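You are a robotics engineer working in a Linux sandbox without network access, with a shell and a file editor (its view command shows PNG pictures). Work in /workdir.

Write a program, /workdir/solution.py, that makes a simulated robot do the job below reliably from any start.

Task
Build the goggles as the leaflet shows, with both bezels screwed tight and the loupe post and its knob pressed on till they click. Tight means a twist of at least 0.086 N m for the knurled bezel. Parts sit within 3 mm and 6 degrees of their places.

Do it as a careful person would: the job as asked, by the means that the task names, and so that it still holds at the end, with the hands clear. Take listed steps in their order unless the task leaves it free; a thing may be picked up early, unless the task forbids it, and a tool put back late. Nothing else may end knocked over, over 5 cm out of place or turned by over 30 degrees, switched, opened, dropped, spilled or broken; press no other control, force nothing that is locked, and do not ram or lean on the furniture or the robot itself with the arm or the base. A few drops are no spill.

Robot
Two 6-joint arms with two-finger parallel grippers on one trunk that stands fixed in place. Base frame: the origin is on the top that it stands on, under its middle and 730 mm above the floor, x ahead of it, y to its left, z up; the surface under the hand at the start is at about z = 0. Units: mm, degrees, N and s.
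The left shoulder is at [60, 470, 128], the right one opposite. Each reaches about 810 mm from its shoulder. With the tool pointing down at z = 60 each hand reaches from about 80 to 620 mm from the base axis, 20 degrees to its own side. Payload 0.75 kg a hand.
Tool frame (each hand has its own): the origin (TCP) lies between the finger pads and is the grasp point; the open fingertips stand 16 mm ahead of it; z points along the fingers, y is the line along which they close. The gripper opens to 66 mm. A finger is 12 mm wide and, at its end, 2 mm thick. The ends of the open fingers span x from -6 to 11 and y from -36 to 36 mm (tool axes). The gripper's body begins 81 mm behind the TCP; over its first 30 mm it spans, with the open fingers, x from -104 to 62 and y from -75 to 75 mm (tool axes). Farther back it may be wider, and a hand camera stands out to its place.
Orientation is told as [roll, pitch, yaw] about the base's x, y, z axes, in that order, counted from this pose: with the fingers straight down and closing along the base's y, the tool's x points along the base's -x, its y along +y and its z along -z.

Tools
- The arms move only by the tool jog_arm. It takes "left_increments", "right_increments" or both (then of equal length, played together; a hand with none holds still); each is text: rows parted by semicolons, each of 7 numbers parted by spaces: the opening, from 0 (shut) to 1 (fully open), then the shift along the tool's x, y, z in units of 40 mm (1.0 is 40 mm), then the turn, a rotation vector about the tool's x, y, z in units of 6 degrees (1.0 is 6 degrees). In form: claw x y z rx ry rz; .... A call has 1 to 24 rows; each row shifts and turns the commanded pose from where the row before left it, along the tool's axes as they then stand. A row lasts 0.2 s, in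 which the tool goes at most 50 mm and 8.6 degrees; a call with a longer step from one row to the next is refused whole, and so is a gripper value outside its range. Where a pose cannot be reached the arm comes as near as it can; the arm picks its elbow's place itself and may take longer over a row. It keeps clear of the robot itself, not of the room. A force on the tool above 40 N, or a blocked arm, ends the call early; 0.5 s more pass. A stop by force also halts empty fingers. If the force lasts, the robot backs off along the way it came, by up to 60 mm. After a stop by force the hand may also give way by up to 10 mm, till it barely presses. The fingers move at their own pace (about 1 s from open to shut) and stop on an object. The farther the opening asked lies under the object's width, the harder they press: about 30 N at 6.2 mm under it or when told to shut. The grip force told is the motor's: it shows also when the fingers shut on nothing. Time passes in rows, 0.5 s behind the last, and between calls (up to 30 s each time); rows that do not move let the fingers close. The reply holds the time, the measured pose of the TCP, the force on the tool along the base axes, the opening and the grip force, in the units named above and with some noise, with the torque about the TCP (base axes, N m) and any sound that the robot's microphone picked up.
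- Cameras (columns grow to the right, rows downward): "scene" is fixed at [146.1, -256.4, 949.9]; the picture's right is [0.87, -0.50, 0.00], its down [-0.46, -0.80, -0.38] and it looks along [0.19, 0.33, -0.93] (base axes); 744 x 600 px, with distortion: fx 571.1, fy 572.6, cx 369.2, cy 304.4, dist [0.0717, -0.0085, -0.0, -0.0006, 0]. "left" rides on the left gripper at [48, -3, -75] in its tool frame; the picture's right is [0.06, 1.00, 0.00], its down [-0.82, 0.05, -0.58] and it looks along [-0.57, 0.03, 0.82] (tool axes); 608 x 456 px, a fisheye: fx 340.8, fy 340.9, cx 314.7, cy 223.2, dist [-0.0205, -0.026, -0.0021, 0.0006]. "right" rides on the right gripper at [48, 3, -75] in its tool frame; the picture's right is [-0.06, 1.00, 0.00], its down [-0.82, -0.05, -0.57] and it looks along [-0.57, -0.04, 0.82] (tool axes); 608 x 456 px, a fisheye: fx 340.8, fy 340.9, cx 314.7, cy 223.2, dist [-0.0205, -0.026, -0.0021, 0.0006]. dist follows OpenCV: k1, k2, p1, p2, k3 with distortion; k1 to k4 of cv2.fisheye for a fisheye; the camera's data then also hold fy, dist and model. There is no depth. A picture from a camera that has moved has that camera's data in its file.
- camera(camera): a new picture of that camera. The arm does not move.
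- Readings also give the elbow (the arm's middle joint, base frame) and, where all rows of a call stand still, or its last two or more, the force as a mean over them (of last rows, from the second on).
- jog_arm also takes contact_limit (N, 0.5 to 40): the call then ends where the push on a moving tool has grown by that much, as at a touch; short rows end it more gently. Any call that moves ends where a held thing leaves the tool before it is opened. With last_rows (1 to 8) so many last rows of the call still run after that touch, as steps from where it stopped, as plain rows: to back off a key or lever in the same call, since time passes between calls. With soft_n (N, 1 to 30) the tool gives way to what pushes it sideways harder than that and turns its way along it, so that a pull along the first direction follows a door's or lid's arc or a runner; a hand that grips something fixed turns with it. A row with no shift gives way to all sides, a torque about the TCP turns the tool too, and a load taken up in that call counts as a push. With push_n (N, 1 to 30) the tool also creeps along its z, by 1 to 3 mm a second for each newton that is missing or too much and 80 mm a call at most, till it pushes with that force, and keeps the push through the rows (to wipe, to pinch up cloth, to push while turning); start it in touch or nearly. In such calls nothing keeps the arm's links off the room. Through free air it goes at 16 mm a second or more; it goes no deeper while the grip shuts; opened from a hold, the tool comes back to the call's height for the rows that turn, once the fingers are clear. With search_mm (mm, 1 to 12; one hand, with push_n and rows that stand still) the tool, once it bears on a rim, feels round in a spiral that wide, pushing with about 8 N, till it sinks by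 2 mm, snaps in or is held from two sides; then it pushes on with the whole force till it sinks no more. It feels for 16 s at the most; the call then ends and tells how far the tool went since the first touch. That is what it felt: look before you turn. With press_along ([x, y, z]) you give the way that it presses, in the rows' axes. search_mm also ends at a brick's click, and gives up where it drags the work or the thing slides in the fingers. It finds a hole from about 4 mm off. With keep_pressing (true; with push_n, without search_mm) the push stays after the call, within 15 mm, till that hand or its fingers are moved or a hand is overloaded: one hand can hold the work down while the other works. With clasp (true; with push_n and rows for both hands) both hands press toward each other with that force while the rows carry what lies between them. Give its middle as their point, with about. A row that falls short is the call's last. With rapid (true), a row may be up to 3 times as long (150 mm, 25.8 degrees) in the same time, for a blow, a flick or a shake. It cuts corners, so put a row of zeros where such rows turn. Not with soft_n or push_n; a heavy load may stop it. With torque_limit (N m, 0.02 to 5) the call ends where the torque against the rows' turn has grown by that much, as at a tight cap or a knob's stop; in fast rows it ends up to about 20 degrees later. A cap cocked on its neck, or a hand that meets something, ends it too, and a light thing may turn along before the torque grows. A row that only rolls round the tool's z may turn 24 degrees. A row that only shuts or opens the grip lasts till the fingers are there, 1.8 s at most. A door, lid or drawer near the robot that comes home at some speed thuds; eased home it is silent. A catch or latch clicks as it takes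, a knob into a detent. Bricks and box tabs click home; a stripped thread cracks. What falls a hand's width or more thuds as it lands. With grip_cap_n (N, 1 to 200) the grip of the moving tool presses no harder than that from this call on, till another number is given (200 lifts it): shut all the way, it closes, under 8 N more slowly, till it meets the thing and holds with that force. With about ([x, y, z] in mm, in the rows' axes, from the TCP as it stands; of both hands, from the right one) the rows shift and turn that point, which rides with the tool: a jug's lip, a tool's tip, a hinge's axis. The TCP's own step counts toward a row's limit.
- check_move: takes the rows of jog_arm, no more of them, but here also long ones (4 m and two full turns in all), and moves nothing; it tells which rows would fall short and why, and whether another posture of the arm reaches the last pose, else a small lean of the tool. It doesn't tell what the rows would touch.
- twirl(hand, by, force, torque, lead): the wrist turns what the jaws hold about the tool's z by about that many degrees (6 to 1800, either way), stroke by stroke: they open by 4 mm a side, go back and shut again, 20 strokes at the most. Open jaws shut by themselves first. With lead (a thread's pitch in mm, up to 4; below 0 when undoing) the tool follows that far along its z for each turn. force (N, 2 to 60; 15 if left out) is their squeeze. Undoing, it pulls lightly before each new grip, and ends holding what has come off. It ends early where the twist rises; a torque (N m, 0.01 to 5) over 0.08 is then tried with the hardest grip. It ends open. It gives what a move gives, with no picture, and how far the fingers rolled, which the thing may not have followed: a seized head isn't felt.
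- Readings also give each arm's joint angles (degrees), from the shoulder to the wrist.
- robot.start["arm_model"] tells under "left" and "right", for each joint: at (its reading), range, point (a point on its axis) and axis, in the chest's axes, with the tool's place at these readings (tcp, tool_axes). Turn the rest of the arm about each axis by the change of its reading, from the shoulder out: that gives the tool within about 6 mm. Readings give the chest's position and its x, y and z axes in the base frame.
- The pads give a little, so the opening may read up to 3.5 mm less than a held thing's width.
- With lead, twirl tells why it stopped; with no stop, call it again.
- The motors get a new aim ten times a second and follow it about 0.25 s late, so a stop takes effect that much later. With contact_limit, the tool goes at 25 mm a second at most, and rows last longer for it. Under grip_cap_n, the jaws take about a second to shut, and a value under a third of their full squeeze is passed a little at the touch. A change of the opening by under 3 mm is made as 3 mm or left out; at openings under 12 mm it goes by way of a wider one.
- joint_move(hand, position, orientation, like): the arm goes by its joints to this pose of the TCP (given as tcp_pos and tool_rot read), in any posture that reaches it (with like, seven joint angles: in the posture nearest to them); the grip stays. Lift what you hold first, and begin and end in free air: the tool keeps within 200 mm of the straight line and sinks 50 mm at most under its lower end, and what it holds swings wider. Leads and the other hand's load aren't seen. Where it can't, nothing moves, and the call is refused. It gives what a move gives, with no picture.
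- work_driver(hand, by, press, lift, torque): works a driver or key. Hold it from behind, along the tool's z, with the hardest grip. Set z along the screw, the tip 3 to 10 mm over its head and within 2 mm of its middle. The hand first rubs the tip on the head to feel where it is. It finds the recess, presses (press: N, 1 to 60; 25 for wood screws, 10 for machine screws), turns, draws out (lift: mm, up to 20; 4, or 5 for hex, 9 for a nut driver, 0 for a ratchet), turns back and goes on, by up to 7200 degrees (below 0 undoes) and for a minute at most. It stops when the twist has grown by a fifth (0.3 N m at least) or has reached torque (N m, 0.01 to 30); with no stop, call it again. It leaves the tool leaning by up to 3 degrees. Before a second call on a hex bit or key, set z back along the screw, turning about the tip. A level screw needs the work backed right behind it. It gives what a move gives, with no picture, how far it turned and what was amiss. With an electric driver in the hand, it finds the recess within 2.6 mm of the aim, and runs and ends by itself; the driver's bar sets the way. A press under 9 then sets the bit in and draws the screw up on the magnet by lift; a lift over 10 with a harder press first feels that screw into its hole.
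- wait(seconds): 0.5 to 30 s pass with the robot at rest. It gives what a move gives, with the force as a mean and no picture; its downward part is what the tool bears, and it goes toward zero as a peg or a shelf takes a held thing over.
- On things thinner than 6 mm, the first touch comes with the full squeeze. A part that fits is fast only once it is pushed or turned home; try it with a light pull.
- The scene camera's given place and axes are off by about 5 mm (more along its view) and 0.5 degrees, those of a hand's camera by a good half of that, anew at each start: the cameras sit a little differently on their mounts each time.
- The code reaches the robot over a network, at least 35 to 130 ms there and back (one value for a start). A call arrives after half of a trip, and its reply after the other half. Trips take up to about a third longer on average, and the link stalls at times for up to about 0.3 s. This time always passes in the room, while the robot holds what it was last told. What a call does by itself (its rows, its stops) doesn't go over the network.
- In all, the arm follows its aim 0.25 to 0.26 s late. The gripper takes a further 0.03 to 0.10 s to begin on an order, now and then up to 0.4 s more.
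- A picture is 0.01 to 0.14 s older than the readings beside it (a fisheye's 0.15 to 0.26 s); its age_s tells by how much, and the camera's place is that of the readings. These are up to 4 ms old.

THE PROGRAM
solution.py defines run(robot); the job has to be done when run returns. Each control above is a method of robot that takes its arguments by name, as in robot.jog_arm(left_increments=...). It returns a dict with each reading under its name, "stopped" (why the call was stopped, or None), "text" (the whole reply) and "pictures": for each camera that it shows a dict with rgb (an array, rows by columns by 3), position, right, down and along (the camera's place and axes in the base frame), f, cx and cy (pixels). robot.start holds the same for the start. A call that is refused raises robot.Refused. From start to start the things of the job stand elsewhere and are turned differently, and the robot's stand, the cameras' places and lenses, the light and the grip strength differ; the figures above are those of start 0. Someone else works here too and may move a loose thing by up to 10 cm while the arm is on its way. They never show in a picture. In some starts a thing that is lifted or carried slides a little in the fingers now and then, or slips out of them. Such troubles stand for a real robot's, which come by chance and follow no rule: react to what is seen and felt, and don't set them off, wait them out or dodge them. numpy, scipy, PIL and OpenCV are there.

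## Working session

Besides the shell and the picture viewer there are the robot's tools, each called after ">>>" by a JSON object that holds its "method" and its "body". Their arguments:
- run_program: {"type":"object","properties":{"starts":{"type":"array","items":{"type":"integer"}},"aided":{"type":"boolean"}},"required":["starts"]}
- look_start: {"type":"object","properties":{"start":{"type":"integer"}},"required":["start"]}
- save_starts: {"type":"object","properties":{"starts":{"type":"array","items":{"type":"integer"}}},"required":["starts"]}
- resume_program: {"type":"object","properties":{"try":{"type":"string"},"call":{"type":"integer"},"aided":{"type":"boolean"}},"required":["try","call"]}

Start 0 reads:
clock: 0.0
left_tcp_pos: [301.1, 184.1, 280.3]
left_tool_rot: [0.5, 0.6, -0.2]
left_contact_force: [0.6, -0.2, 0.3]
left_moment: [-0.01, 0.0, 0.0]
left_gripper_width: 66.0
left_grasp_force: 0.1
left_joint angles: [49.8, 4.3, 0.0, 74.7, 0.1, 101.8, 49.5]
left_elbow: [113.1, 406.9, 423.1]
right_tcp_pos: [284.1, -50.8, 276.1]
right_tool_rot: [-0.8, 0.4, 0.3]
right_contact_force: [0.2, 0.3, 0.3]
right_moment: [0.02, -0.01, 0.01]
right_gripper_width: 66.0
right_grasp_force: 0.0
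right_joint angles: [61.9, 30.4, 0.0, 36.3, 0.0, 114.3, 61.5]
right_elbow: [155.9, -290.9, 357.0]
chest position: [0.1, -0.1, 127.9]
chest axes: [[1.0, 0.0, 0.0], [0.0, 1.0, 0.0], [0.0, 0.0, 1.0]]
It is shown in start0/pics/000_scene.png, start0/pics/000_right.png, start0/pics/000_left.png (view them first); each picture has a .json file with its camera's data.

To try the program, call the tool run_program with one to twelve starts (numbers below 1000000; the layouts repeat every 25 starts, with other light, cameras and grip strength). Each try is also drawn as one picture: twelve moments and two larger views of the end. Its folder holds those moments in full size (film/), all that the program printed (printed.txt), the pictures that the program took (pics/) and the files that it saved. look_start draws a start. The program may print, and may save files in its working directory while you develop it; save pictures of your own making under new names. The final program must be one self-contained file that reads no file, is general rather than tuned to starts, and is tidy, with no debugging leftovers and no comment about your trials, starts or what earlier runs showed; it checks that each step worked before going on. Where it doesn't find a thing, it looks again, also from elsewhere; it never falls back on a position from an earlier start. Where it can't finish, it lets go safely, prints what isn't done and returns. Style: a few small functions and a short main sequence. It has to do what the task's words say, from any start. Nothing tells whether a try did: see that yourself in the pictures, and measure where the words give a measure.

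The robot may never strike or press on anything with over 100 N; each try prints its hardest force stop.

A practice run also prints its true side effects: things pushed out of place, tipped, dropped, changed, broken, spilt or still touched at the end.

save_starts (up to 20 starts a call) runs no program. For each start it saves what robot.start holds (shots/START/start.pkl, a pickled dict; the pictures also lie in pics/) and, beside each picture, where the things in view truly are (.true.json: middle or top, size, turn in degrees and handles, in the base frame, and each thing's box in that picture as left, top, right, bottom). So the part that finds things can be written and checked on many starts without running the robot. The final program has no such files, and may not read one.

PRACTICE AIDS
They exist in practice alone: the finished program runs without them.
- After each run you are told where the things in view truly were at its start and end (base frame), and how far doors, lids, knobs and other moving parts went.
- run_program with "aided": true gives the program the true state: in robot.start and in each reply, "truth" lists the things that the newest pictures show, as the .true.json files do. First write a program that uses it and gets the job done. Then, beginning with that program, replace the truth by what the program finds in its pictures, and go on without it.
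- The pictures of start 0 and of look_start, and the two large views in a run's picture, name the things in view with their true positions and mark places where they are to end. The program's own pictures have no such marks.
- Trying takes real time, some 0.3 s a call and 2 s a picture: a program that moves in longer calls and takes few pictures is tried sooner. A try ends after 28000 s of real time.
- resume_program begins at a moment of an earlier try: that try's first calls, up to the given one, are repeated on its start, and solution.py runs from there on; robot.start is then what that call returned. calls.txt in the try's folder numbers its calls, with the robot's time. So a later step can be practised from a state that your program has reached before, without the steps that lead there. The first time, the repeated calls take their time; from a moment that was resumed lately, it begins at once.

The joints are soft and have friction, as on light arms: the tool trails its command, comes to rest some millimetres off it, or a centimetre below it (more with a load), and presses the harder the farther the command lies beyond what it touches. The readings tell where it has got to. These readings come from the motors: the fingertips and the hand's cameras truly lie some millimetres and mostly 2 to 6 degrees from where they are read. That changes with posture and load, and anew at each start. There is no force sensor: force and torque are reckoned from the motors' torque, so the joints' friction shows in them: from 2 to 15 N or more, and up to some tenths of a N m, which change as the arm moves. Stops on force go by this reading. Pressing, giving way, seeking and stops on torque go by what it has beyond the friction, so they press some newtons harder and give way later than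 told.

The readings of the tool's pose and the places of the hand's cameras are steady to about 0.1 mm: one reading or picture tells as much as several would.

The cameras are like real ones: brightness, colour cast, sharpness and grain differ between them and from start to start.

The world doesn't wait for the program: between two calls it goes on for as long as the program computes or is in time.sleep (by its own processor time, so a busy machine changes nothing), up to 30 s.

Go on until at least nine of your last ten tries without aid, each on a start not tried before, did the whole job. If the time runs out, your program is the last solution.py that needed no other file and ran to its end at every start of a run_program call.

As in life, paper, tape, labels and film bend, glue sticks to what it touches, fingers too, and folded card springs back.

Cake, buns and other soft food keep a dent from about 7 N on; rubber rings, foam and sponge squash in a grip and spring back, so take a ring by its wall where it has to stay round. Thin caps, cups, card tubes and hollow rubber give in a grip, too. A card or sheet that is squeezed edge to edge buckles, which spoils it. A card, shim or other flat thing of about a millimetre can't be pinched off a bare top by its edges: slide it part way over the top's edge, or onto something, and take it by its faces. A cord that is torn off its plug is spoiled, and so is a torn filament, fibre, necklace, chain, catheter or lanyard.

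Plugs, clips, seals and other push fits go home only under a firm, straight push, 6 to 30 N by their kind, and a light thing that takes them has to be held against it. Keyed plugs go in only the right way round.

```bash
cd /workdir; ls -laR . | head -50; cat start0/pics/*.json; nproc; free -g; python3 -c "import cv2, scipy, numpy; print(cv2.__version__, scipy.__version__, numpy.__version__)"
```

```text
.:
total 16
drwxr-xr-x  4 agent agent 4096 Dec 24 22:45 .
drwxr-xr-x 22 root  root  4096 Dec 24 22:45 ..
drwxr-xr-x  2 agent agent 4096 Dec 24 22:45 pics
drwxr-xr-x  3 agent agent 4096 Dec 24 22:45 start0

./pics:
total 8
drwxr-xr-x 2 agent agent 4096 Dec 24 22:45 .
drwxr-xr-x 4 agent agent 4096 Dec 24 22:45 ..

./start0:
total 12
drwxr-xr-x 3 agent agent 4096 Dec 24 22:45 .
drwxr-xr-x 4 agent agent 4096 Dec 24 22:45 ..
drwxr-xr-x 2 agent agent 4096 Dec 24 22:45 pics

./start0/pics:
total 1452
drwxr-xr-x 2 agent agent   4096 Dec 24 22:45 .
drwxr-xr-x 3 agent agent   4096 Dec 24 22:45 ..
-rw-r--r-- 1 agent agent    271 Jan  1  1970 000_left.json
-rw-r--r-- 1 agent agent 411116 Jan  1  1970 000_left.png
-rw-r--r-- 1 agent agent    274 Jan  1  1970 000_right.json
-rw-r--r-- 1 agent agent 372888 Jan  1  1970 000_right.png
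-rw-r--r-- 1 agent agent    271 Jan  1  1970 000_scene.json
-rw-r--r-- 1 agent agent 675531 Jan  1  1970 000_scene.png
{"position": [253.7, 180.7, 355.6], "right": [-0.0557, 0.9984, 0.0093], "down": [0.8229, 0.0407, 0.5668], "along": [0.5655, 0.0392, -0.8238], "f": 340.8, "cx": 314.7, "cy": 223.2, "fy": 340.9, "dist": [-0.0205, -0.026, -0.0021, 0.0006], "model": "fisheye", "age_s": 0.23}{"position": [236.6, -47.8, 352.0], "right": [0.0549, 0.9984, -0.0154], "down": [0.8218, -0.0364, 0.5687], "along": [0.5672, -0.0439, -0.8224], "f": 340.8, "cx": 314.7, "cy": 223.2, "fy": 340.9, "dist": [-0.0205, -0.026, -0.0021, 0.0006], "model": "fisheye", "age_s": 0.231}{"position": [146.1, -256.4, 949.9], "right": [0.8658, -0.5005, 0.0], "down": [-0.4638, -0.8023, -0.3757], "along": [0.188, 0.3253, -0.9267], "f": 571.1, "cx": 369.2, "cy": 304.4, "fy": 572.6, "dist": [0.0717, -0.0085, -0.0, -0.0006, 0], "model": "radial", "age_s": 0.06}2
               total        used        free      shared  buff/cache   available
Mem:               3           0           3           0           0           3
Swap:              0           0           0
4.12.0 1.16.1 2.3.5
```

View /workdir/start0/pics/000_scene.png

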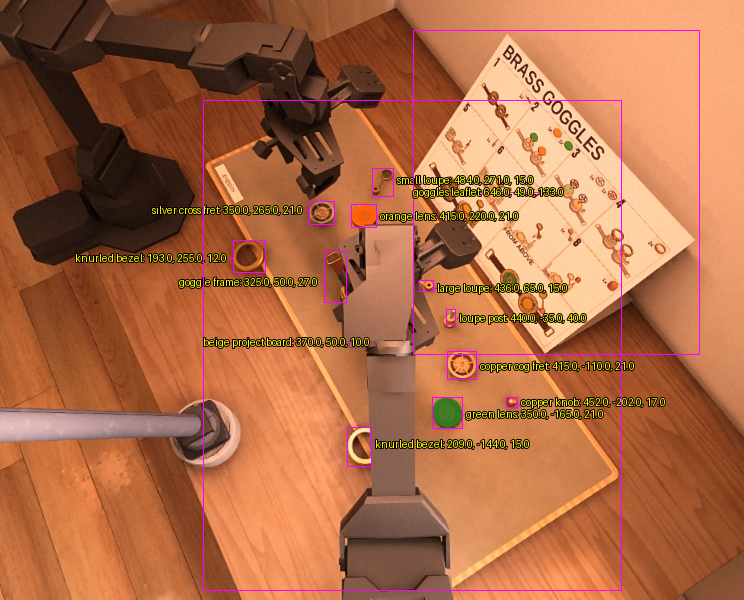

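View /workdir/start0/pics/000_right.png

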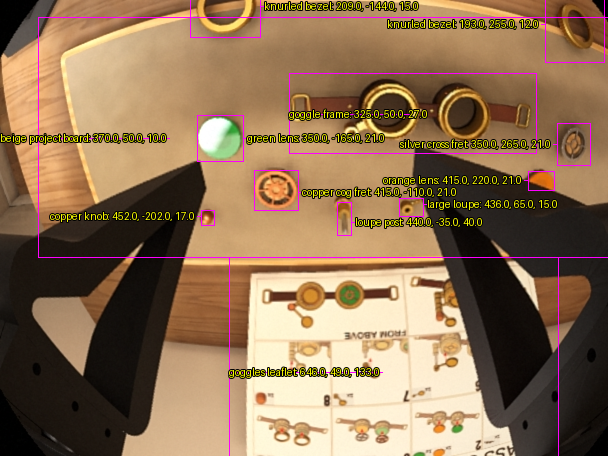

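View /workdir/start0/pics/000_left.png

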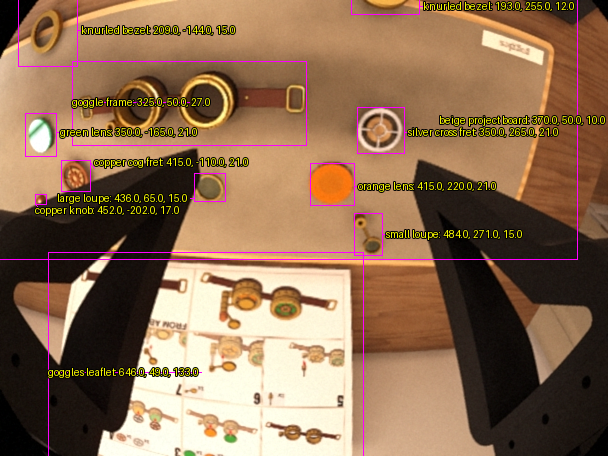

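>>> {"method": "save_starts", "body": {"starts": [0,1,2,3,4,5,6,7,8,9,10,11,12]}}

```text
shots/0: start.pkl, pics/000_scene.true.json, pics/000_right.true.json, pics/000_left.true.json
shots/1: start.pkl, pics/000_scene.true.json, pics/000_right.true.json, pics/000_left.true.json
shots/2: start.pkl, pics/000_scene.true.json, pics/000_right.true.json, pics/000_left.true.json
shots/3: start.pkl, pics/000_scene.true.json, pics/000_right.true.json, pics/000_left.true.json
shots/4: start.pkl, pics/000_scene.true.json, pics/000_right.true.json, pics/000_left.true.json
shots/5: start.pkl, pics/000_scene.true.json, pics/000_right.true.json, pics/000_left.true.json
shots/6: start.pkl, pics/000_scene.true.json, pics/000_right.true.json, pics/000_left.true.json
shots/7: start.pkl, pics/000_scene.true.json, pics/000_right.true.json, pics/000_left.true.json
shots/8: start.pkl, pics/000_scene.true.json, pics/000_right.true.json, pics/000_left.true.json
shots/9: start.pkl, pics/000_scene.true.json, pics/000_right.true.json, pics/000_left.true.json
shots/10: start.pkl, pics/000_scene.true.json, pics/000_right.true.json, pics/000_left.true.json
shots/11: start.pkl, pics/000_scene.true.json, pics/000_right.true.json, pics/000_left.true.json
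shots/12: start.pkl, pics/000_scene.true.json, pics/000_right.true.json, pics/000_left.true.json
```

>>> {"method": "save_starts", "body": {"starts": [13,14,15,16,17,18,19,20,21,22,23,24]}}

```text
shots/13: start.pkl, pics/000_scene.true.json, pics/000_right.true.json, pics/000_left.true.json
shots/14: start.pkl, pics/000_scene.true.json, pics/000_right.true.json, pics/000_left.true.json
shots/15: start.pkl, pics/000_scene.true.json, pics/000_right.true.json, pics/000_left.true.json
shots/16: start.pkl, pics/000_scene.true.json, pics/000_right.true.json, pics/000_left.true.json
shots/17: start.pkl, pics/000_scene.true.json, pics/000_right.true.json, pics/000_left.true.json
shots/18: start.pkl, pics/000_scene.true.json, pics/000_right.true.json, pics/000_left.true.json
shots/19: start.pkl, pics/000_scene.true.json, pics/000_right.true.json, pics/000_left.true.json
shots/20: start.pkl, pics/000_scene.true.json, pics/000_right.true.json, pics/000_left.true.json
shots/21: start.pkl, pics/000_scene.true.json, pics/000_right.true.json, pics/000_left.true.json
shots/22: start.pkl, pics/000_scene.true.json, pics/000_right.true.json, pics/000_left.true.json
shots/23: start.pkl, pics/000_scene.true.json, pics/000_right.true.json, pics/000_left.true.json
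shots/24: start.pkl, pics/000_scene.true.json, pics/000_right.true.json, pics/000_left.true.json
```

```bash
cd /workdir; ls -R shots/0; cat shots/0/pics/000_scene.true.json; python3 -c "
import pickle
d=pickle.load(open('shots/0/start.pkl','rb'))
for k,v in d.items():
    if k=='pictures':
        for c,p in v.items(): print(c,{a:(b if a!='rgb' else b.shape) for a,b in p.items()})
    else: print(k,v)
"
```

```text
shots/0:
pics
start.pkl

shots/0/pics:
000_left.json
000_left.png
000_left.true.json
000_right.json
000_right.png
000_right.true.json
000_scene.json
000_scene.png
000_scene.true.json
{"time_s": 0.0, "things": [{"name": "goggle frame", "centre": [325.0, 50.0, 27.0], "size": [272.0, 58.0, 36.0], "yaw": -90.0, "tilt": 0, "foot_top_z": [9.0, 45.0], "box": [324, 251, 346, 302]}, {"name": "green lens", "centre": [350.0, -165.0, 21.0], "size": [48.0, 48.0, 4.0], "yaw": -90.0, "tilt": 0, "foot_top_z": [19.0, 23.0], "box": [432, 397, 462, 428]}, {"name": "orange lens", "centre": [415.0, 220.0, 21.0], "size": [48.0, 48.0, 4.0], "yaw": -90.0, "tilt": 0, "foot_top_z": [19.0, 23.0], "box": [351, 204, 376, 227]}, {"name": "copper cog fret", "centre": [415.0, -110.0, 21.0], "size": [48.0, 48.0, 3.0], "yaw": -90.0, "tilt": 0, "foot_top_z": [19.0, 22.0], "box": [447, 351, 476, 379]}, {"name": "silver cross fret", "centre": [350.0, 265.0, 21.0], "size": [48.0, 48.0, 3.0], "yaw": -90.0, "tilt": 0, "foot_top_z": [19.0, 22.0], "box": [309, 201, 334, 224]}, {"name": "large loupe", "centre": [436.0, 65.0, 15.0], "size": [67.0, 34.0, 12.0], "yaw": -70.0, "tilt": 0, "foot_top_z": [9.0, 21.0], "box": [419, 280, 433, 291]}, {"name": "small loupe", "centre": [484.0, 271.0, 15.0], "size": [62.0, 24.0, 12.0], "yaw": -150.0, "tilt": 0, "foot_top_z": [9.0, 21.0], "box": [372, 168, 393, 196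]}, {"name": "knurled bezel", "centre": [193.0, 255.0, 12.0], "size": [59.0, 59.0, 12.0], "yaw": -153.0, "tilt": 13, "foot_top_z": [-2.0, 27.0], "box": [233, 240, 265, 272]}, {"name": "knurled bezel", "centre": [209.0, -144.0, 15.0], "size": [59.0, 59.0, 12.0], "yaw": 116.0, "tilt": 0, "foot_top_z": [9.0, 21.0], "box": [347, 427, 371, 466]}, {"name": "loupe post", "centre": [440.0, -35.0, 40.0], "size": [14.0, 14.0, 62.0], "yaw": -90.0, "tilt": 0, "foot_top_z": [9.0, 71.0], "box": [446, 309, 455, 324]}, {"name": "copper knob", "centre": [452.0, -202.0, 17.0], "size": [16.0, 16.0, 15.0], "yaw": 168.0, "tilt": 0, "foot_top_z": [9.0, 24.0], "box": [506, 397, 517, 407]}, {"name": "beige project board", "centre": [370.0, 50.0, 10.0], "size": [860.0, 330.0, 19.0], "yaw": -90.0, "tilt": 0, "foot_top_z": [0.0, 19.0], "box": [203, 100, 621, 590]}, {"name": "goggles leaflet", "centre": [646.0, 49.0, 133.0], "size": [420.0, 193.0, 265.0], "yaw": -89.0, "tilt": 0, "foot_top_z": [0.0, 265.0], "box": [413, 30, 699, 354]}]}stopped None
text clock: 0.0
left_tcp_pos: [301.1, 184.1, 280.3]
left_tool_rot: [0.5, 0.6, -0.2]
left_contact_force: [0.6, -0.2, 0.3]
left_moment: [-0.01, 0.0, 0.0]
left_gripper_width: 66.0
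left_grasp_force: 0.1
left_joint angles: [49.8, 4.3, 0.0, 74.7, 0.1, 101.8, 49.5]
left_elbow: [113.1, 406.9, 423.1]
right_tcp_pos: [284.1, -50.8, 276.1]
right_tool_rot: [-0.8, 0.4, 0.3]
right_contact_force: [0.2, 0.3, 0.3]
right_moment: [0.02, -0.01, 0.01]
right_gripper_width: 66.0
right_grasp_force: 0.0
right_joint angles: [61.9, 30.4, 0.0, 36.3, 0.0, 114.3, 61.5]
right_elbow: [155.9, -290.9, 357.0]
chest position: [0.1, -0.1, 127.9]
chest axes: [[1.0, 0.0, 0.0], [0.0, 1.0, 0.0], [0.0, 0.0, 1.0]]
clock 0.0
left_tcp_pos [301.1, 184.1, 280.3]
left_tool_rot [0.5, 0.6, -0.2]
left_contact_force [0.6, -0.2, 0.3]
left_moment [-0.01, 0.0, 0.0]
left_gripper_width 66.0
left_grasp_force 0.1
left_joint angles [49.8, 4.3, 0.0, 74.7, 0.1, 101.8, 49.5]
left_elbow [113.1, 406.9, 423.1]
right_tcp_pos [284.1, -50.8, 276.1]
right_tool_rot [-0.8, 0.4, 0.3]
right_contact_force [0.2, 0.3, 0.3]
right_moment [0.02, -0.01, 0.01]
right_gripper_width 66.0
right_grasp_force 0.0
right_joint angles [61.9, 30.4, 0.0, 36.3, 0.0, 114.3, 61.5]
right_elbow [155.9, -290.9, 357.0]
chest position [0.1, -0.1, 127.9]
chest axes [[1.0, 0.0, 0.0], [0.0, 1.0, 0.0], [0.0, 0.0, 1.0]]
scene {'position': array([ 146.1, -256.4,  949.9]), 'right': array([ 0.8658, -0.5005,  0.    ]), 'down': array([-0.4638, -0.8023, -0.3757]), 'along': array([ 0.188 ,  0.3253, -0.9267]), 'f': 571.1, 'cx': 369.2, 'cy': 304.4, 'fy': 572.6, 'dist': array([ 0.0717, -0.0085, -0.    , -0.0006,  0.    ]), 'model': 'radial', 'age_s': 0.06, 'rgb': (600, 744, 3)}
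right {'position': array([236.6, -47.8, 352. ]), 'right': array([ 0.0549,  0.9984, -0.0154]), 'down': array([ 0.8218, -0.0364,  0.5687]), 'along': array([ 0.5672, -0.0439, -0.8224]), 'f': 340.8, 'cx': 314.7, 'cy': 223.2, 'fy': 340.9, 'dist': array([-0.0205, -0.026 , -0.0021,  0.0006]), 'model': 'fisheye', 'age_s': 0.231, 'rgb': (456, 608, 3)}
left {'position': array([253.7, 180.7, 355.6]), 'right': array([-0.0557,  0.9984,  0.0093]), 'down': array([0.8229, 0.0407, 0.5668]), 'along': array([ 0.5655,  0.0392, -0.8238]), 'f': 340.8, 'cx': 314.7, 'cy': 223.2, 'fy': 340.9, 'dist': array([-0.0205, -0.026 , -0.0021,  0.0006]), 'model': 'fisheye', 'age_s': 0.23, 'rgb': (456, 608, 3)}
arm_model {'left': {'at': [49.77, 4.32, 0.0, 74.66, 0.12, 101.8, 49.52], 'range': [[-175.0, 175.0], [-104.0, 70.0], [0.0, 0.0], [2.0, 178.0], [-175.0, 175.0], [-105.0, 126.0], [-175.0, 175.0]], 'point': [[60.0, 470.0, -48.0], [60.0, 470.0, 0.0], [60.0, 470.0, 0.0], [113.0, 407.4, 294.7], [239.7, 257.5, 332.9], [303.1, 182.6, 352.0], [302.0, 183.5, 247.3]], 'axis': [[0.0, 0.0, -1.0], [0.7635, 0.6459, 0.0], [0.0, 0.0, 0.0], [0.7635, 0.6459, 0.0], [-0.634, 0.7494, -0.1911], [0.7637, 0.6455, -0.0021], [0.0105, -0.0091, 0.9999]], 'slides': [False, False, False, False, False, False, False], 'tcp': [301.1, 184.4, 152.3], 'tool_axes': [[-0.9999, 0.004, 0.0097], [0.0041, 1.0, 0.009], [-0.0097, 0.0091, -0.9999]]}, 'right': {'at': [61.86, 30.39, 0.0, 36.25, 0.03, 114.33, 61.54], 'range': [[-175.0, 175.0], [-104.0, 70.0], [0.0, 0.0], [2.0, 178.0], [-175.0, 175.0], [-105.0, 126.0], [-175.0, 175.0]], 'point': [[60.0, -470.0, -48.0], [60.0, -470.0, 0.0], [60.0, -470.0, 0.0], [155.8, -290.9, 228.7], [242.4, -129.0, 308.0], [285.7, -48.0, 347.6], [284.8, -49.6, 242.9]], 'axis': [[0.0, 0.0, 1.0], [-0.8818, 0.4716, 0.0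], [0.0, 0.0, 0.0], [-0.8818, 0.4716, 0.0], [0.433, 0.8095, 0.3965], [-0.8819, 0.4715, 0.0005], [-0.0084, -0.0147, -0.9999]], 'slides': [False, False, False, False, False, False, False], 'tcp': [284.1, -50.9, 147.9], 'tool_axes': [[-1.0, -0.005, 0.0076], [-0.0051, 0.9999, -0.0147], [-0.0076, -0.0147, -0.9999]]}}
```

```bash
cd /workdir; cat > show_true.py <<'E'
import json,sys
for s in range(25):
    T={}
    for c in ['scene','left','right']:
        for t in json.load(open(f'shots/{s}/pics/000_{c}.true.json'))['things']:
            T[(t['name'],tuple(t['centre']))]=t
    print('== start',s)
    for k,t in sorted(T.items()):
        print('  ',t['name'],t['centre'],t['size'],t['yaw'],t['tilt'],t['foot_top_z'], {a:b for a,b in t.items() if a not in ('name','centre','size','yaw','tilt','foot_top_z','box')} or '')
E
python3 show_true.py | head -220
```

```text
== start 0
   beige project board [370.0, 50.0, 10.0] [860.0, 330.0, 19.0] -90.0 0 [0.0, 19.0] 
   copper cog fret [415.0, -110.0, 21.0] [48.0, 48.0, 3.0] -90.0 0 [19.0, 22.0] 
   copper knob [452.0, -202.0, 17.0] [16.0, 16.0, 15.0] 168.0 0 [9.0, 24.0] 
   goggle frame [325.0, 50.0, 27.0] [272.0, 58.0, 36.0] -90.0 0 [9.0, 45.0] 
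   goggles leaflet [646.0, 49.0, 133.0] [420.0, 193.0, 265.0] -89.0 0 [0.0, 265.0] 
   green lens [350.0, -165.0, 21.0] [48.0, 48.0, 4.0] -90.0 0 [19.0, 23.0] 
   knurled bezel [193.0, 255.0, 12.0] [59.0, 59.0, 12.0] -153.0 13 [-2.0, 27.0] 
   knurled bezel [209.0, -144.0, 15.0] [59.0, 59.0, 12.0] 116.0 0 [9.0, 21.0] 
   large loupe [436.0, 65.0, 15.0] [67.0, 34.0, 12.0] -70.0 0 [9.0, 21.0] 
   loupe post [440.0, -35.0, 40.0] [14.0, 14.0, 62.0] -90.0 0 [9.0, 71.0] 
   orange lens [415.0, 220.0, 21.0] [48.0, 48.0, 4.0] -90.0 0 [19.0, 23.0] 
   silver cross fret [350.0, 265.0, 21.0] [48.0, 48.0, 3.0] -90.0 0 [19.0, 22.0] 
   small loupe [484.0, 271.0, 15.0] [62.0, 24.0, 12.0] -150.0 0 [9.0, 21.0] 
== start 1
   beige project board [370.0, 50.0, 10.0] [860.0, 330.0, 19.0] -90.0 0 [0.0, 19.0] 
   copper cog fret [415.0, -110.0, 21.0] [48.0, 48.0, 3.0] -90.0 0 [19.0, 22.0] 
   copper knob [211.0, -118.0, 17.0] [16.0, 16.0, 15.0] -135.0 0 [9.0, 24.0] 
   goggle frame [325.0, 50.0, 27.0] [272.0, 58.0, 36.0] -90.0 0 [9.0, 45.0] 
   goggles leaflet [642.0, 69.0, 133.0] [420.0, 193.0, 265.0] -90.0 0 [0.0, 265.0] 
   green lens [350.0, -165.0, 21.0] [48.0, 48.0, 4.0] -90.0 0 [19.0, 23.0] 
   knurled bezel [77.0, 150.0, 6.0] [59.0, 59.0, 12.0] -73.0 0 [0.0, 12.0] 
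   knurled bezel [259.0, -207.0, 15.0] [59.0, 59.0, 12.0] 50.0 0 [9.0, 21.0] 
   large loupe [436.0, 65.0, 15.0] [67.0, 34.0, 12.0] -70.0 0 [9.0, 21.0] 
   loupe post [440.0, -35.0, 40.0] [14.0, 14.0, 62.0] -90.0 0 [9.0, 71.0] 
   orange lens [415.0, 220.0, 21.0] [48.0, 48.0, 4.0] -90.0 0 [19.0, 23.0] 
   silver cross fret [350.0, 265.0, 21.0] [48.0, 48.0, 3.0] -90.0 0 [19.0, 22.0] 
   small loupe [444.0, 292.0, 15.0] [62.0, 24.0, 12.0] 11.0 0 [9.0, 21.0] 
== start 2
   beige project board [370.0, 50.0, 10.0] [860.0, 330.0, 19.0] -90.0 0 [0.0, 19.0] 
   copper cog fret [415.0, -110.0, 21.0] [48.0, 48.0, 3.0] -90.0 0 [19.0, 22.0] 
   copper knob [485.0, -177.0, 17.0] [16.0, 16.0, 15.0] -17.0 0 [9.0, 24.0] 
   goggle frame [325.0, 50.0, 27.0] [272.0, 58.0, 36.0] -90.0 0 [9.0, 45.0] 
   goggles leaflet [640.0, 50.0, 133.0] [420.0, 193.0, 265.0] -90.0 0 [0.0, 265.0] 
   green lens [350.0, -165.0, 21.0] [48.0, 48.0, 4.0] -90.0 0 [19.0, 23.0] 
   knurled bezel [241.0, -208.0, 15.0] [59.0, 59.0, 12.0] -128.0 0 [9.0, 21.0] 
   knurled bezel [275.0, 225.0, 15.0] [59.0, 59.0, 12.0] -90.0 0 [9.0, 21.0] 
   large loupe [455.0, 37.0, 15.0] [67.0, 34.0, 12.0] -4.0 0 [9.0, 21.0] 
   loupe post [440.0, -35.0, 40.0] [14.0, 14.0, 62.0] -90.0 0 [9.0, 71.0] 
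   orange lens [415.0, 220.0, 21.0] [48.0, 48.0, 4.0] -90.0 0 [19.0, 23.0] 
   silver cross fret [350.0, 265.0, 21.0] [48.0, 48.0, 3.0] -90.0 0 [19.0, 22.0] 
   small loupe [479.0, -111.0, 15.0] [62.0, 24.0, 12.0] -110.0 0 [9.0, 21.0] 
== start 3
   beige project board [370.0, 33.0, 10.0] [860.0, 330.0, 19.0] -90.0 0 [0.0, 19.0] 
   copper cog fret [415.0, -127.0, 21.0] [48.0, 48.0, 3.0] -90.0 0 [19.0, 22.0] 
   copper knob [244.0, -211.0, 17.0] [16.0, 16.0, 15.0] -10.0 0 [9.0, 24.0] 
   goggle frame [325.0, 33.0, 27.0] [272.0, 58.0, 36.0] -90.0 0 [9.0, 45.0] 
   goggles leaflet [648.0, 30.0, 133.0] [420.0, 193.0, 265.0] -89.0 0 [0.0, 265.0] 
   green lens [350.0, -182.0, 21.0] [48.0, 48.0, 4.0] -90.0 0 [19.0, 23.0] 
   knurled bezel [130.0, -92.0, 6.0] [59.0, 59.0, 12.0] 135.0 0 [0.0, 12.0] 
   knurled bezel [250.0, 250.0, 15.0] [59.0, 59.0, 12.0] 171.0 0 [9.0, 21.0] 
   large loupe [449.0, 49.0, 15.0] [67.0, 34.0, 12.0] -74.0 0 [9.0, 21.0] 
   loupe post [440.0, -52.0, 40.0] [14.0, 14.0, 62.0] -90.0 0 [9.0, 71.0] 
   orange lens [415.0, 203.0, 21.0] [48.0, 48.0, 4.0] -90.0 0 [19.0, 23.0] 
   silver cross fret [350.0, 248.0, 21.0] [48.0, 48.0, 3.0] -90.0 0 [19.0, 22.0] 
   small loupe [331.0, 322.0, 15.0] [62.0, 24.0, 12.0] -77.0 0 [9.0, 21.0] 
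== start 4
   beige project board [370.0, 50.0, 10.0] [860.0, 330.0, 19.0] -90.0 0 [0.0, 19.0] 
   copper cog fret [415.0, -110.0, 21.0] [48.0, 48.0, 3.0] -90.0 0 [19.0, 22.0] 
   copper knob [302.0, -230.0, 17.0] [16.0, 16.0, 15.0] -104.0 0 [9.0, 24.0] 
   goggle frame [325.0, 50.0, 27.0] [272.0, 58.0, 36.0] -90.0 0 [9.0, 45.0] 
   goggles leaflet [644.0, 109.0, 133.0] [420.0, 193.0, 265.0] -91.0 0 [0.0, 265.0] 
   green lens [350.0, -165.0, 21.0] [48.0, 48.0, 4.0] -90.0 0 [19.0, 23.0] 
   knurled bezel [196.0, 249.0, 13.0] [59.0, 59.0, 12.0] -38.0 14 [-3.0, 29.0] 
   knurled bezel [203.0, -181.0, 15.0] [59.0, 59.0, 12.0] -42.0 18 [-4.0, 33.0] 
   large loupe [436.0, 65.0, 15.0] [67.0, 34.0, 12.0] -70.0 0 [9.0, 21.0] 
   loupe post [440.0, -35.0, 40.0] [14.0, 14.0, 62.0] -90.0 0 [9.0, 71.0] 
   orange lens [415.0, 220.0, 21.0] [48.0, 48.0, 4.0] -90.0 0 [19.0, 23.0] 
   silver cross fret [350.0, 265.0, 21.0] [48.0, 48.0, 3.0] -90.0 0 [19.0, 22.0] 
   small loupe [509.0, 184.0, 15.0] [62.0, 24.0, 12.0] -101.0 0 [9.0, 21.0] 
== start 5
   beige project board [370.0, 50.0, 10.0] [860.0, 330.0, 19.0] -90.0 0 [0.0, 19.0] 
   copper cog fret [415.0, -110.0, 21.0] [48.0, 48.0, 3.0] -90.0 0 [19.0, 22.0] 
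   copper knob [488.0, 37.0, 17.0] [16.0, 16.0, 15.0] 97.0 0 [9.0, 24.0] 
   goggle frame [325.0, 50.0, 27.0] [272.0, 58.0, 36.0] -90.0 0 [9.0, 45.0] 
   goggles leaflet [640.0, 50.0, 133.0] [420.0, 193.0, 265.0] -90.0 0 [0.0, 265.0] 
   green lens [350.0, -165.0, 21.0] [48.0, 48.0, 4.0] -90.0 0 [19.0, 23.0] 
   knurled bezel [182.0, -125.0, 11.0] [59.0, 59.0, 12.0] 104.0 10 [-1.0, 23.0] 
   knurled bezel [192.0, 248.0, 12.0] [59.0, 59.0, 12.0] 109.0 13 [-2.0, 26.0] 
   large loupe [436.0, 65.0, 15.0] [67.0, 34.0, 12.0] -70.0 0 [9.0, 21.0] 
   loupe post [440.0, -35.0, 40.0] [14.0, 14.0, 62.0] -90.0 0 [9.0, 71.0] 
   orange lens [415.0, 220.0, 21.0] [48.0, 48.0, 4.0] -90.0 0 [19.0, 23.0] 
   silver cross fret [350.0, 265.0, 21.0] [48.0, 48.0, 3.0] -90.0 0 [19.0, 22.0] 
   small loupe [473.0, 191.0, 15.0] [62.0, 24.0, 12.0] 102.0 0 [9.0, 21.0] 
== start 6
   beige project board [370.0, 50.0, 10.0] [860.0, 330.0, 19.0] -90.0 0 [0.0, 19.0] 
   copper cog fret [415.0, -110.0, 21.0] [48.0, 48.0, 3.0] -90.0 0 [19.0, 22.0] 
   copper knob [439.0, 156.0, 17.0] [16.0, 16.0, 15.0] 99.0 0 [9.0, 24.0] 
   goggle frame [325.0, 50.0, 27.0] [272.0, 58.0, 36.0] -90.0 0 [9.0, 45.0] 
   goggles leaflet [641.0, 41.0, 133.0] [420.0, 193.0, 265.0] -90.0 0 [0.0, 265.0] 
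   green lens [350.0, -165.0, 21.0] [48.0, 48.0, 4.0] -90.0 0 [19.0, 23.0] 
   knurled bezel [242.0, 258.0, 15.0] [59.0, 59.0, 12.0] -27.0 0 [9.0, 21.0] 
   knurled bezel [470.0, -191.0, 15.0] [59.0, 59.0, 12.0] 73.0 0 [9.0, 21.0] 
   large loupe [450.0, 106.0, 15.0] [67.0, 34.0, 12.0] 13.0 0 [9.0, 21.0] 
   loupe post [440.0, -35.0, 40.0] [14.0, 14.0, 62.0] -90.0 0 [9.0, 71.0] 
   orange lens [415.0, 220.0, 21.0] [48.0, 48.0, 4.0] -90.0 0 [19.0, 23.0] 
   silver cross fret [350.0, 265.0, 21.0] [48.0, 48.0, 3.0] -90.0 0 [19.0, 22.0] 
   small loupe [500.0, 216.0, 15.0] [62.0, 24.0, 12.0] -95.0 0 [9.0, 21.0] 
== start 7
   beige project board [370.0, 50.0, 10.0] [860.0, 330.0, 19.0] -90.0 0 [0.0, 19.0] 
   copper cog fret [415.0, -110.0, 21.0] [48.0, 48.0, 3.0] -90.0 0 [19.0, 22.0] 
   copper knob [505.0, 136.0, 17.0] [16.0, 16.0, 15.0] -154.0 0 [9.0, 24.0] 
   goggle frame [325.0, 50.0, 27.0] [272.0, 58.0, 36.0] -90.0 0 [9.0, 45.0] 
   goggles leaflet [640.0, 50.0, 133.0] [420.0, 193.0, 265.0] -90.0 0 [0.0, 265.0] 
   green lens [350.0, -165.0, 21.0] [48.0, 48.0, 4.0] -90.0 0 [19.0, 23.0] 
   knurled bezel [100.0, 117.0, 6.0] [59.0, 59.0, 12.0] -21.0 0 [0.0, 12.0] 
   knurled bezel [242.0, -172.0, 15.0] [59.0, 59.0, 12.0] 119.0 0 [9.0, 21.0] 
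   large loupe [447.0, 50.0, 15.0] [67.0, 34.0, 12.0] 55.0 0 [9.0, 21.0] Traceback (most recent call last):
  File "/workdir/show_true.py", line 9, in <module>
    print('  ',t['name'],t['centre'],t['size'],t['yaw'],t['tilt'],t['foot_top_z'], {a:b for a,b in t.items() if a not in ('name','centre','size','yaw','tilt','foot_top_z','box')} or '')
                                     ~^^^^^^^^
KeyError: 'size'
```

```bash
cd /workdir; python3 -c "
import cv2,numpy as np
for n,rng in enumerate([range(0,6),range(6,12),range(12,18),range(18,24)]):
    ims=[cv2.imread(f'shots/{s}/pics/000_scene.png') for s in rng]
    cv2.imwrite(f'/tmp/sc{n}.png',np.vstack([np.hstack(ims[:3]),np.hstack(ims[3:])]))
"
```

```text
(no output)
```

View /tmp/sc0.png

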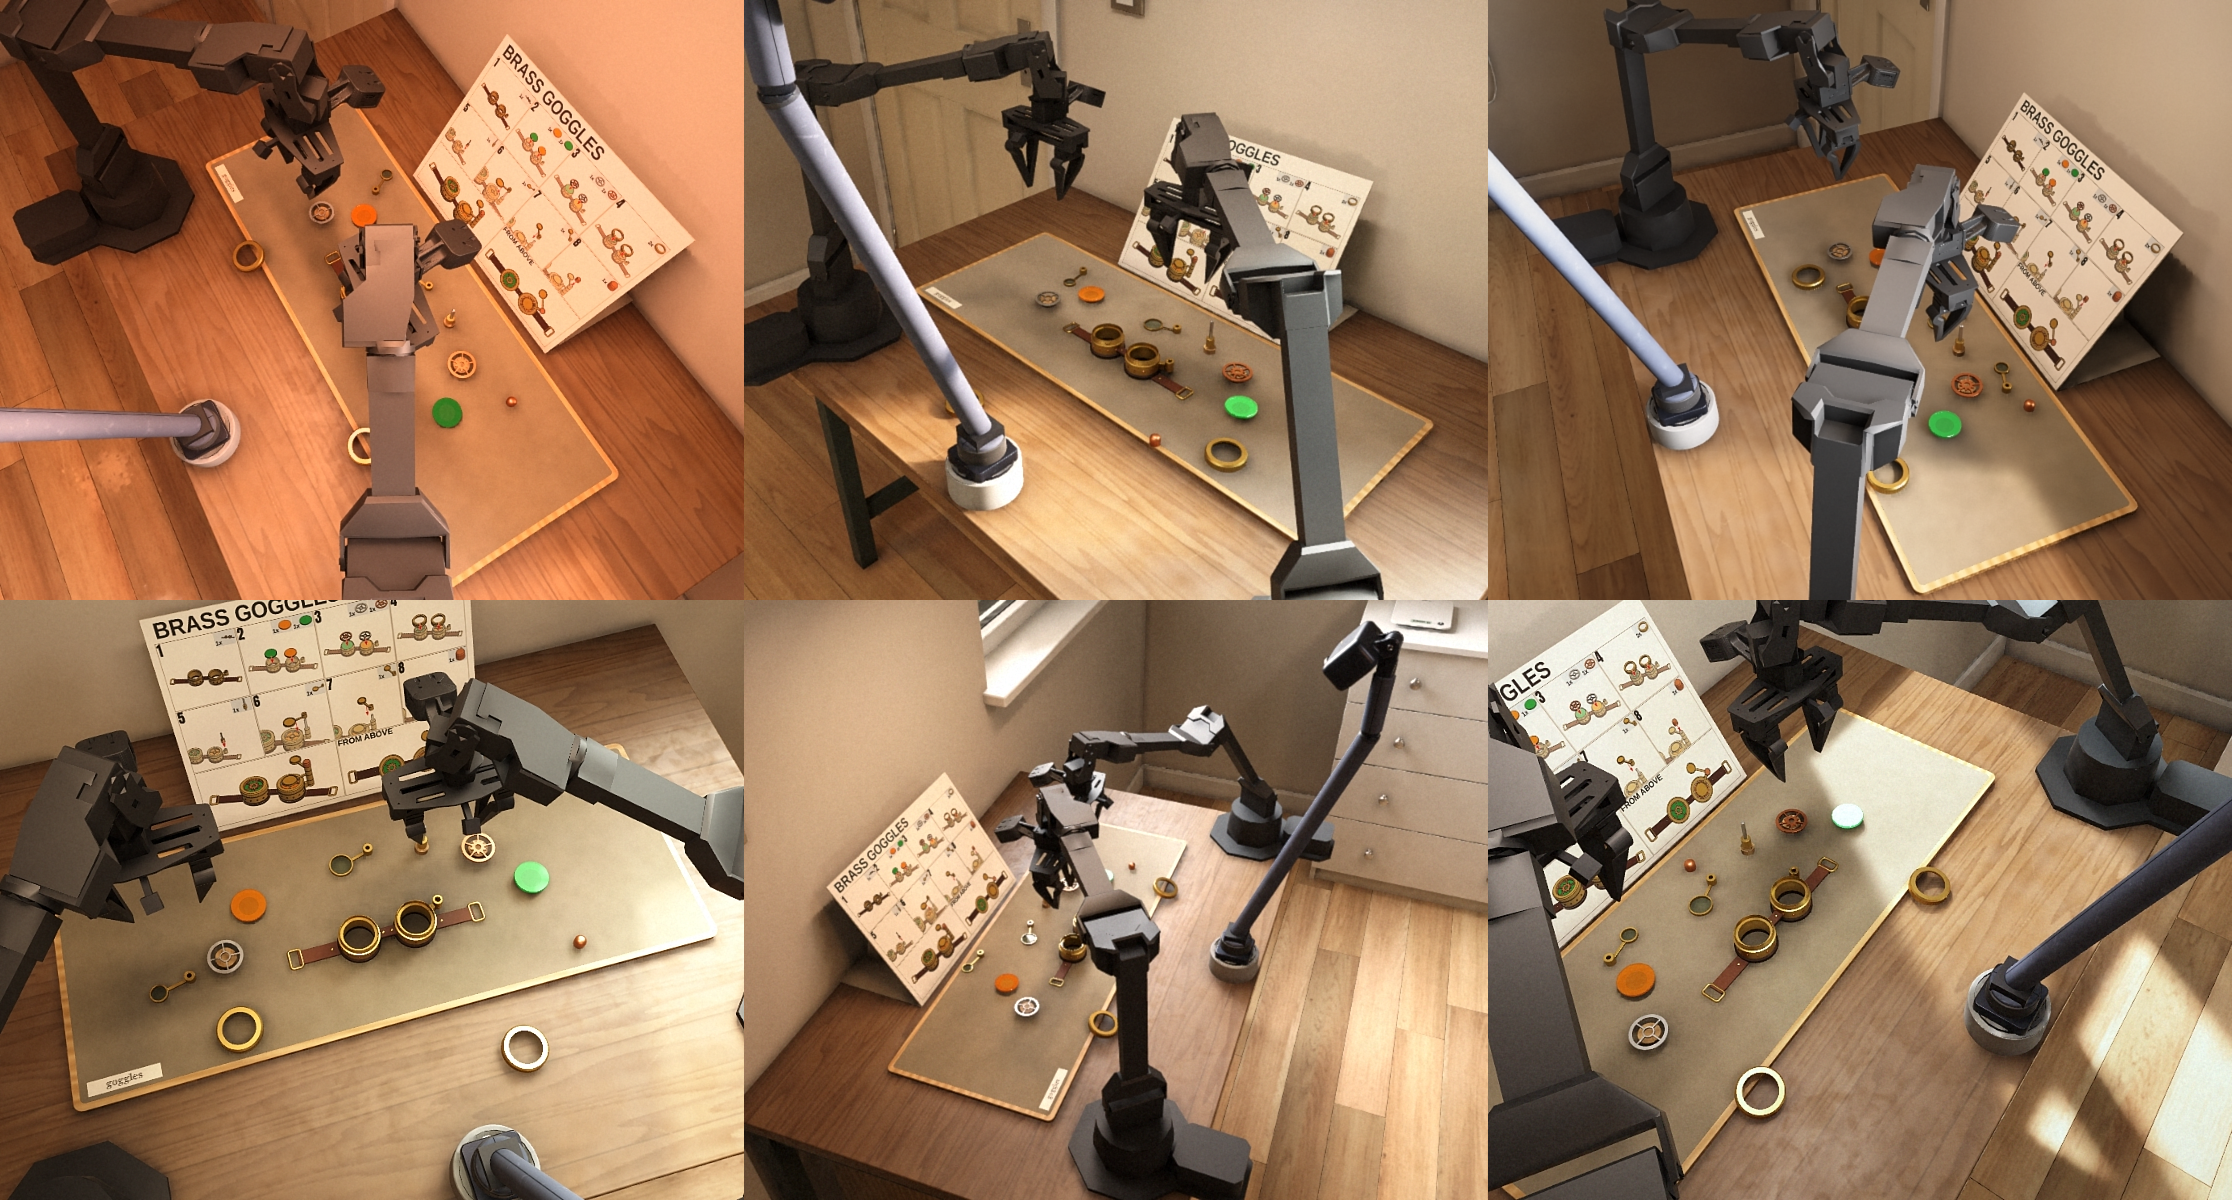

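```bash
cd /workdir; cat > show_true.py <<'E'
import json,sys
for s in range(25):
    T={}
    for c in ['scene','left','right']:
        for t in json.load(open(f'shots/{s}/pics/000_{c}.true.json'))['things']:
            T[(t['name'],tuple(t.get('centre',[])))]=t
    out=[]
    for k,t in sorted(T.items()):
        if 'size' not in t: out.append(str(t)); continue
        n=t['name'].split(); n=n[0][:3]+n[-1][:4]
        out.append(f"{n} {t['centre'][0]:.0f},{t['centre'][1]:.0f},{t['centre'][2]:.0f} y{t['yaw']:.0f}"+(f" T{t['tilt']}" if t['tilt'] else ''))
    print(s,' | '.join(out))
E
python3 show_true.py
```

```text
0 beiboar 370,50,10 y-90 | copfret 415,-110,21 y-90 | copknob 452,-202,17 y168 | gogfram 325,50,27 y-90 | gogleaf 646,49,133 y-89 | grelens 350,-165,21 y-90 | knubeze 193,255,12 y-153 T13 | knubeze 209,-144,15 y116 | larloup 436,65,15 y-70 | loupost 440,-35,40 y-90 | oralens 415,220,21 y-90 | silfret 350,265,21 y-90 | smaloup 484,271,15 y-150
1 beiboar 370,50,10 y-90 | copfret 415,-110,21 y-90 | copknob 211,-118,17 y-135 | gogfram 325,50,27 y-90 | gogleaf 642,69,133 y-90 | grelens 350,-165,21 y-90 | knubeze 77,150,6 y-73 | knubeze 259,-207,15 y50 | larloup 436,65,15 y-70 | loupost 440,-35,40 y-90 | oralens 415,220,21 y-90 | silfret 350,265,21 y-90 | smaloup 444,292,15 y11
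2 beiboar 370,50,10 y-90 | copfret 415,-110,21 y-90 | copknob 485,-177,17 y-17 | gogfram 325,50,27 y-90 | gogleaf 640,50,133 y-90 | grelens 350,-165,21 y-90 | knubeze 241,-208,15 y-128 | knubeze 275,225,15 y-90 | larloup 455,37,15 y-4 | loupost 440,-35,40 y-90 | oralens 415,220,21 y-90 | silfret 350,265,21 y-90 | smaloup 479,-111,15 y-110
3 beiboar 370,33,10 y-90 | copfret 415,-127,21 y-90 | copknob 244,-211,17 y-10 | gogfram 325,33,27 y-90 | gogleaf 648,30,133 y-89 | grelens 350,-182,21 y-90 | knubeze 130,-92,6 y135 | knubeze 250,250,15 y171 | larloup 449,49,15 y-74 | loupost 440,-52,40 y-90 | oralens 415,203,21 y-90 | silfret 350,248,21 y-90 | smaloup 331,322,15 y-77
4 beiboar 370,50,10 y-90 | copfret 415,-110,21 y-90 | copknob 302,-230,17 y-104 | gogfram 325,50,27 y-90 | gogleaf 644,109,133 y-91 | grelens 350,-165,21 y-90 | knubeze 196,249,13 y-38 T14 | knubeze 203,-181,15 y-42 T18 | larloup 436,65,15 y-70 | loupost 440,-35,40 y-90 | oralens 415,220,21 y-90 | silfret 350,265,21 y-90 | smaloup 509,184,15 y-101
5 beiboar 370,50,10 y-90 | copfret 415,-110,21 y-90 | copknob 488,37,17 y97 | gogfram 325,50,27 y-90 | gogleaf 640,50,133 y-90 | grelens 350,-165,21 y-90 | knubeze 182,-125,11 y104 T10 | knubeze 192,248,12 y109 T13 | larloup 436,65,15 y-70 | loupost 440,-35,40 y-90 | oralens 415,220,21 y-90 | silfret 350,265,21 y-90 | smaloup 473,191,15 y102
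6 beiboar 370,50,10 y-90 | copfret 415,-110,21 y-90 | copknob 439,156,17 y99 | gogfram 325,50,27 y-90 | gogleaf 641,41,133 y-90 | grelens 350,-165,21 y-90 | knubeze 242,258,15 y-27 | knubeze 470,-191,15 y73 | larloup 450,106,15 y13 | loupost 440,-35,40 y-90 | oralens 415,220,21 y-90 | silfret 350,265,21 y-90 | smaloup 500,216,15 y-95
7 beiboar 370,50,10 y-90 | copfret 415,-110,21 y-90 | copknob 505,136,17 y-154 | gogfram 325,50,27 y-90 | gogleaf 640,50,133 y-90 | grelens 350,-165,21 y-90 | knubeze 100,117,6 y-21 | knubeze 242,-172,15 y119 | larloup 447,50,15 y55 | {'name': 'light switch rocker', 'centre': [736.0, 450.0, 463.0], 'handles': [[736.0, 450.0, 443.0]], 'moves': 'turns', 'axis': [0.0, -1.0, 0.0], 'pivot': [737.0, 450.0, 463.0], 'now': 7.0, 'shut_open': [-7.0, 7.0]} | loupost 440,-35,40 y-90 | oralens 415,220,21 y-90 | silfret 350,265,21 y-90 | smaloup 495,222,15 y165
8 beiboar 370,50,10 y-90 | copfret 415,-110,21 y-90 | copknob 417,-177,17 y-172 | gogfram 325,50,27 y-90 | gogleaf 643,11,133 y-90 | grelens 350,-165,21 y-90 | knubeze 227,-105,15 y-173 | knubeze 267,247,15 y-119 | larloup 436,65,15 y-70 | loupost 440,-35,40 y-90 | oralens 415,220,21 y-90 | silfret 350,265,21 y-90 | smaloup 432,298,15 y101
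9 beiboar 370,50,10 y-90 | copfret 415,-110,21 y-90 | copknob 518,-112,17 y8 | gogfram 325,50,27 y-90 | gogleaf 645,59,133 y-91 | grelens 350,-165,21 y-90 | knubeze 262,-219,15 y-112 | knubeze 275,225,15 y-90 | larloup 449,41,15 y91 | loupost 440,-35,40 y-90 | oralens 415,220,21 y-90 | silfret 350,265,21 y-90 | smaloup 504,241,15 y-121
10 beiboar 370,50,10 y-90 | copfret 415,-110,21 y-90 | copknob 495,-40,17 y54 | gogfram 325,50,27 y-90 | gogleaf 640,50,133 y-90 | grelens 350,-165,21 y-90 | knubeze 242,266,15 y136 | knubeze 482,-198,15 y-99 | larloup 436,65,15 y-70 | loupost 440,-35,40 y-90 | oralens 415,220,21 y-90 | silfret 350,265,21 y-90 | smaloup 332,357,15 y-105
11 beiboar 370,50,10 y-90 | copfret 415,-110,21 y-90 | copknob 481,-169,17 y155 | gogfram 325,50,27 y-90 | gogleaf 646,34,133 y-90 | grelens 350,-165,21 y-90 | knubeze 231,268,15 y-137 | knubeze 270,-225,15 y-7 | larloup 467,26,15 y-102 | loupost 440,-35,40 y-90 | oralens 415,220,21 y-90 | silfret 350,265,21 y-90 | smaloup 492,270,15 y112
12 beiboar 370,50,10 y-90 | copfret 415,-110,21 y-90 | copknob 509,-134,17 y72 | gogfram 325,50,27 y-90 | gogleaf 640,38,133 y-90 | grelens 350,-165,21 y-90 | knubeze 255,-215,15 y-172 | knubeze 275,225,15 y-90 | larloup 436,65,15 y-70 | loupost 440,-35,40 y-90 | oralens 415,220,21 y-90 | silfret 350,265,21 y-90 | smaloup 467,164,15 y-173
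13 beiboar 370,50,10 y-90 | copfret 415,-110,21 y-90 | copknob 500,169,17 y-144 | gogfram 325,50,27 y-90 | gogleaf 640,50,133 y-90 | grelens 350,-165,21 y-90 | knubeze 197,-129,13 y-68 T14 | knubeze 218,236,15 y1 | larloup 436,65,15 y-70 | loupost 440,-35,40 y-90 | oralens 415,220,21 y-90 | silfret 350,265,21 y-90 | smaloup 497,-133,15 y-8
14 beiboar 370,50,10 y-90 | copfret 415,-110,21 y-90 | copknob 219,-128,17 y-93 | gogfram 325,50,27 y-90 | gogleaf 645,91,133 y-89 | grelens 350,-165,21 y-90 | knubeze 221,248,15 y-8 | knubeze 489,-128,15 y99 | larloup 436,65,15 y-70 | loupost 440,-35,40 y-90 | oralens 415,220,21 y-90 | silfret 350,265,21 y-90 | smaloup 416,331,15 y17
15 beiboar 370,50,10 y-90 | copfret 415,-110,21 y-90 | copknob 498,61,17 y161 | gogfram 325,50,27 y-90 | gogleaf 643,44,133 y-90 | grelens 350,-165,21 y-90 | knubeze 274,-215,15 y69 | knubeze 275,225,15 y-90 | larloup 436,65,15 y-70 | loupost 440,-35,40 y-90 | oralens 415,220,21 y-90 | silfret 350,265,21 y-90 | smaloup 472,271,15 y179
16 beiboar 370,50,10 y-90 | copfret 415,-110,21 y-90 | copknob 507,150,17 y16 | gogfram 325,50,27 y-90 | gogleaf 641,60,133 y-90 | grelens 350,-165,21 y-90 | knubeze 199,-104,14 y-2 T15 | knubeze 275,225,15 y-90 | larloup 436,65,15 y-70 | loupost 440,-35,40 y-90 | oralens 415,220,21 y-90 | silfret 350,265,21 y-90 | smaloup 422,-184,15 y144
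17 beiboar 370,50,10 y-90 | copfret 415,-110,21 y-90 | copknob 502,151,17 y-104 | gogfram 325,50,27 y-90 | gogleaf 640,50,133 y-90 | grelens 350,-165,21 y-90 | knubeze 183,-164,11 y14 T10 | knubeze 216,240,15 y-170 | larloup 436,65,15 y-70 | loupost 440,-35,40 y-90 | oralens 415,220,21 y-90 | silfret 350,265,21 y-90 | smaloup 505,26,15 y73
18 beiboar 370,50,10 y-90 | copfret 415,-110,21 y-90 | copknob 410,-30,17 y-174 | gogfram 325,50,27 y-90 | gogleaf 644,15,133 y-90 | grelens 350,-165,21 y-90 | knubeze 218,263,15 y-88 | knubeze 251,-215,15 y0 | larloup 471,57,15 y38 | loupost 440,-35,40 y-90 | oralens 415,220,21 y-90 | silfret 350,265,21 y-90 | smaloup 315,346,15 y-35
19 beiboar 370,50,10 y-90 | copfret 415,-110,21 y-90 | copknob 423,-162,17 y-145 | gogfram 325,50,27 y-90 | gogleaf 640,50,133 y-90 | grelens 350,-165,21 y-90 | knubeze 224,270,15 y67 | knubeze 270,-167,15 y13 | larloup 436,65,15 y-70 | loupost 440,-35,40 y-90 | oralens 415,220,21 y-90 | silfret 350,265,21 y-90 | smaloup 427,297,15 y113
20 beiboar 370,50,10 y-90 | copfret 415,-110,21 y-90 | copknob 303,-145,17 y36 | gogfram 325,50,27 y-90 | gogleaf 640,50,133 y-90 | grelens 350,-165,21 y-90 | knubeze 183,233,11 y2 T10 | knubeze 229,-197,15 y-52 | larloup 459,92,15 y171 | loupost 440,-35,40 y-90 | oralens 415,220,21 y-90 | silfret 350,265,21 y-90 | smaloup 495,269,15 y-21
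21 beiboar 370,50,10 y-90 | copfret 415,-110,21 y-90 | copknob 462,-201,17 y108 | gogfram 325,50,27 y-90 | gogleaf 647,26,133 y-90 | grelens 350,-165,21 y-90 | knubeze 203,-179,15 y107 T18 | knubeze 272,255,15 y3 | larloup 466,24,15 y17 | loupost 440,-35,40 y-90 | oralens 415,220,21 y-90 | silfret 350,265,21 y-90 | smaloup 389,331,15 y152
22 beiboar 370,50,10 y-90 | copfret 415,-110,21 y-90 | copknob 422,-177,17 y5 | gogfram 325,50,27 y-90 | gogleaf 640,50,133 y-90 | grelens 350,-165,21 y-90 | knubeze 208,241,15 y159 | knubeze 249,-166,15 y-179 | larloup 457,41,15 y-171 | loupost 440,-35,40 y-90 | oralens 415,220,21 y-90 | silfret 350,265,21 y-90 | smaloup 477,141,15 y91
23 beiboar 370,50,10 y-90 | copfret 415,-110,21 y-90 | copknob 469,-145,17 y91 | gogfram 325,50,27 y-90 | gogleaf 644,47,133 y-90 | grelens 350,-165,21 y-90 | knubeze 254,238,15 y80 | knubeze 262,-154,15 y1 | larloup 447,48,15 y112 | loupost 440,-35,40 y-90 | oralens 415,220,21 y-90 | silfret 350,265,21 y-90 | smaloup 383,349,15 y-167
24 beiboar 370,50,10 y-90 | copfret 415,-110,21 y-90 | copknob 482,-196,17 y10 | gogfram 325,50,27 y-90 | gogleaf 640,50,133 y-90 | grelens 350,-165,21 y-90 | knubeze 238,242,15 y-155 | knubeze 242,-94,15 y-8 | larloup 453,105,15 y142 | loupost 440,-35,40 y-90 | oralens 415,220,21 y-90 | silfret 350,265,21 y-90 | smaloup 486,208,15 y77
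```

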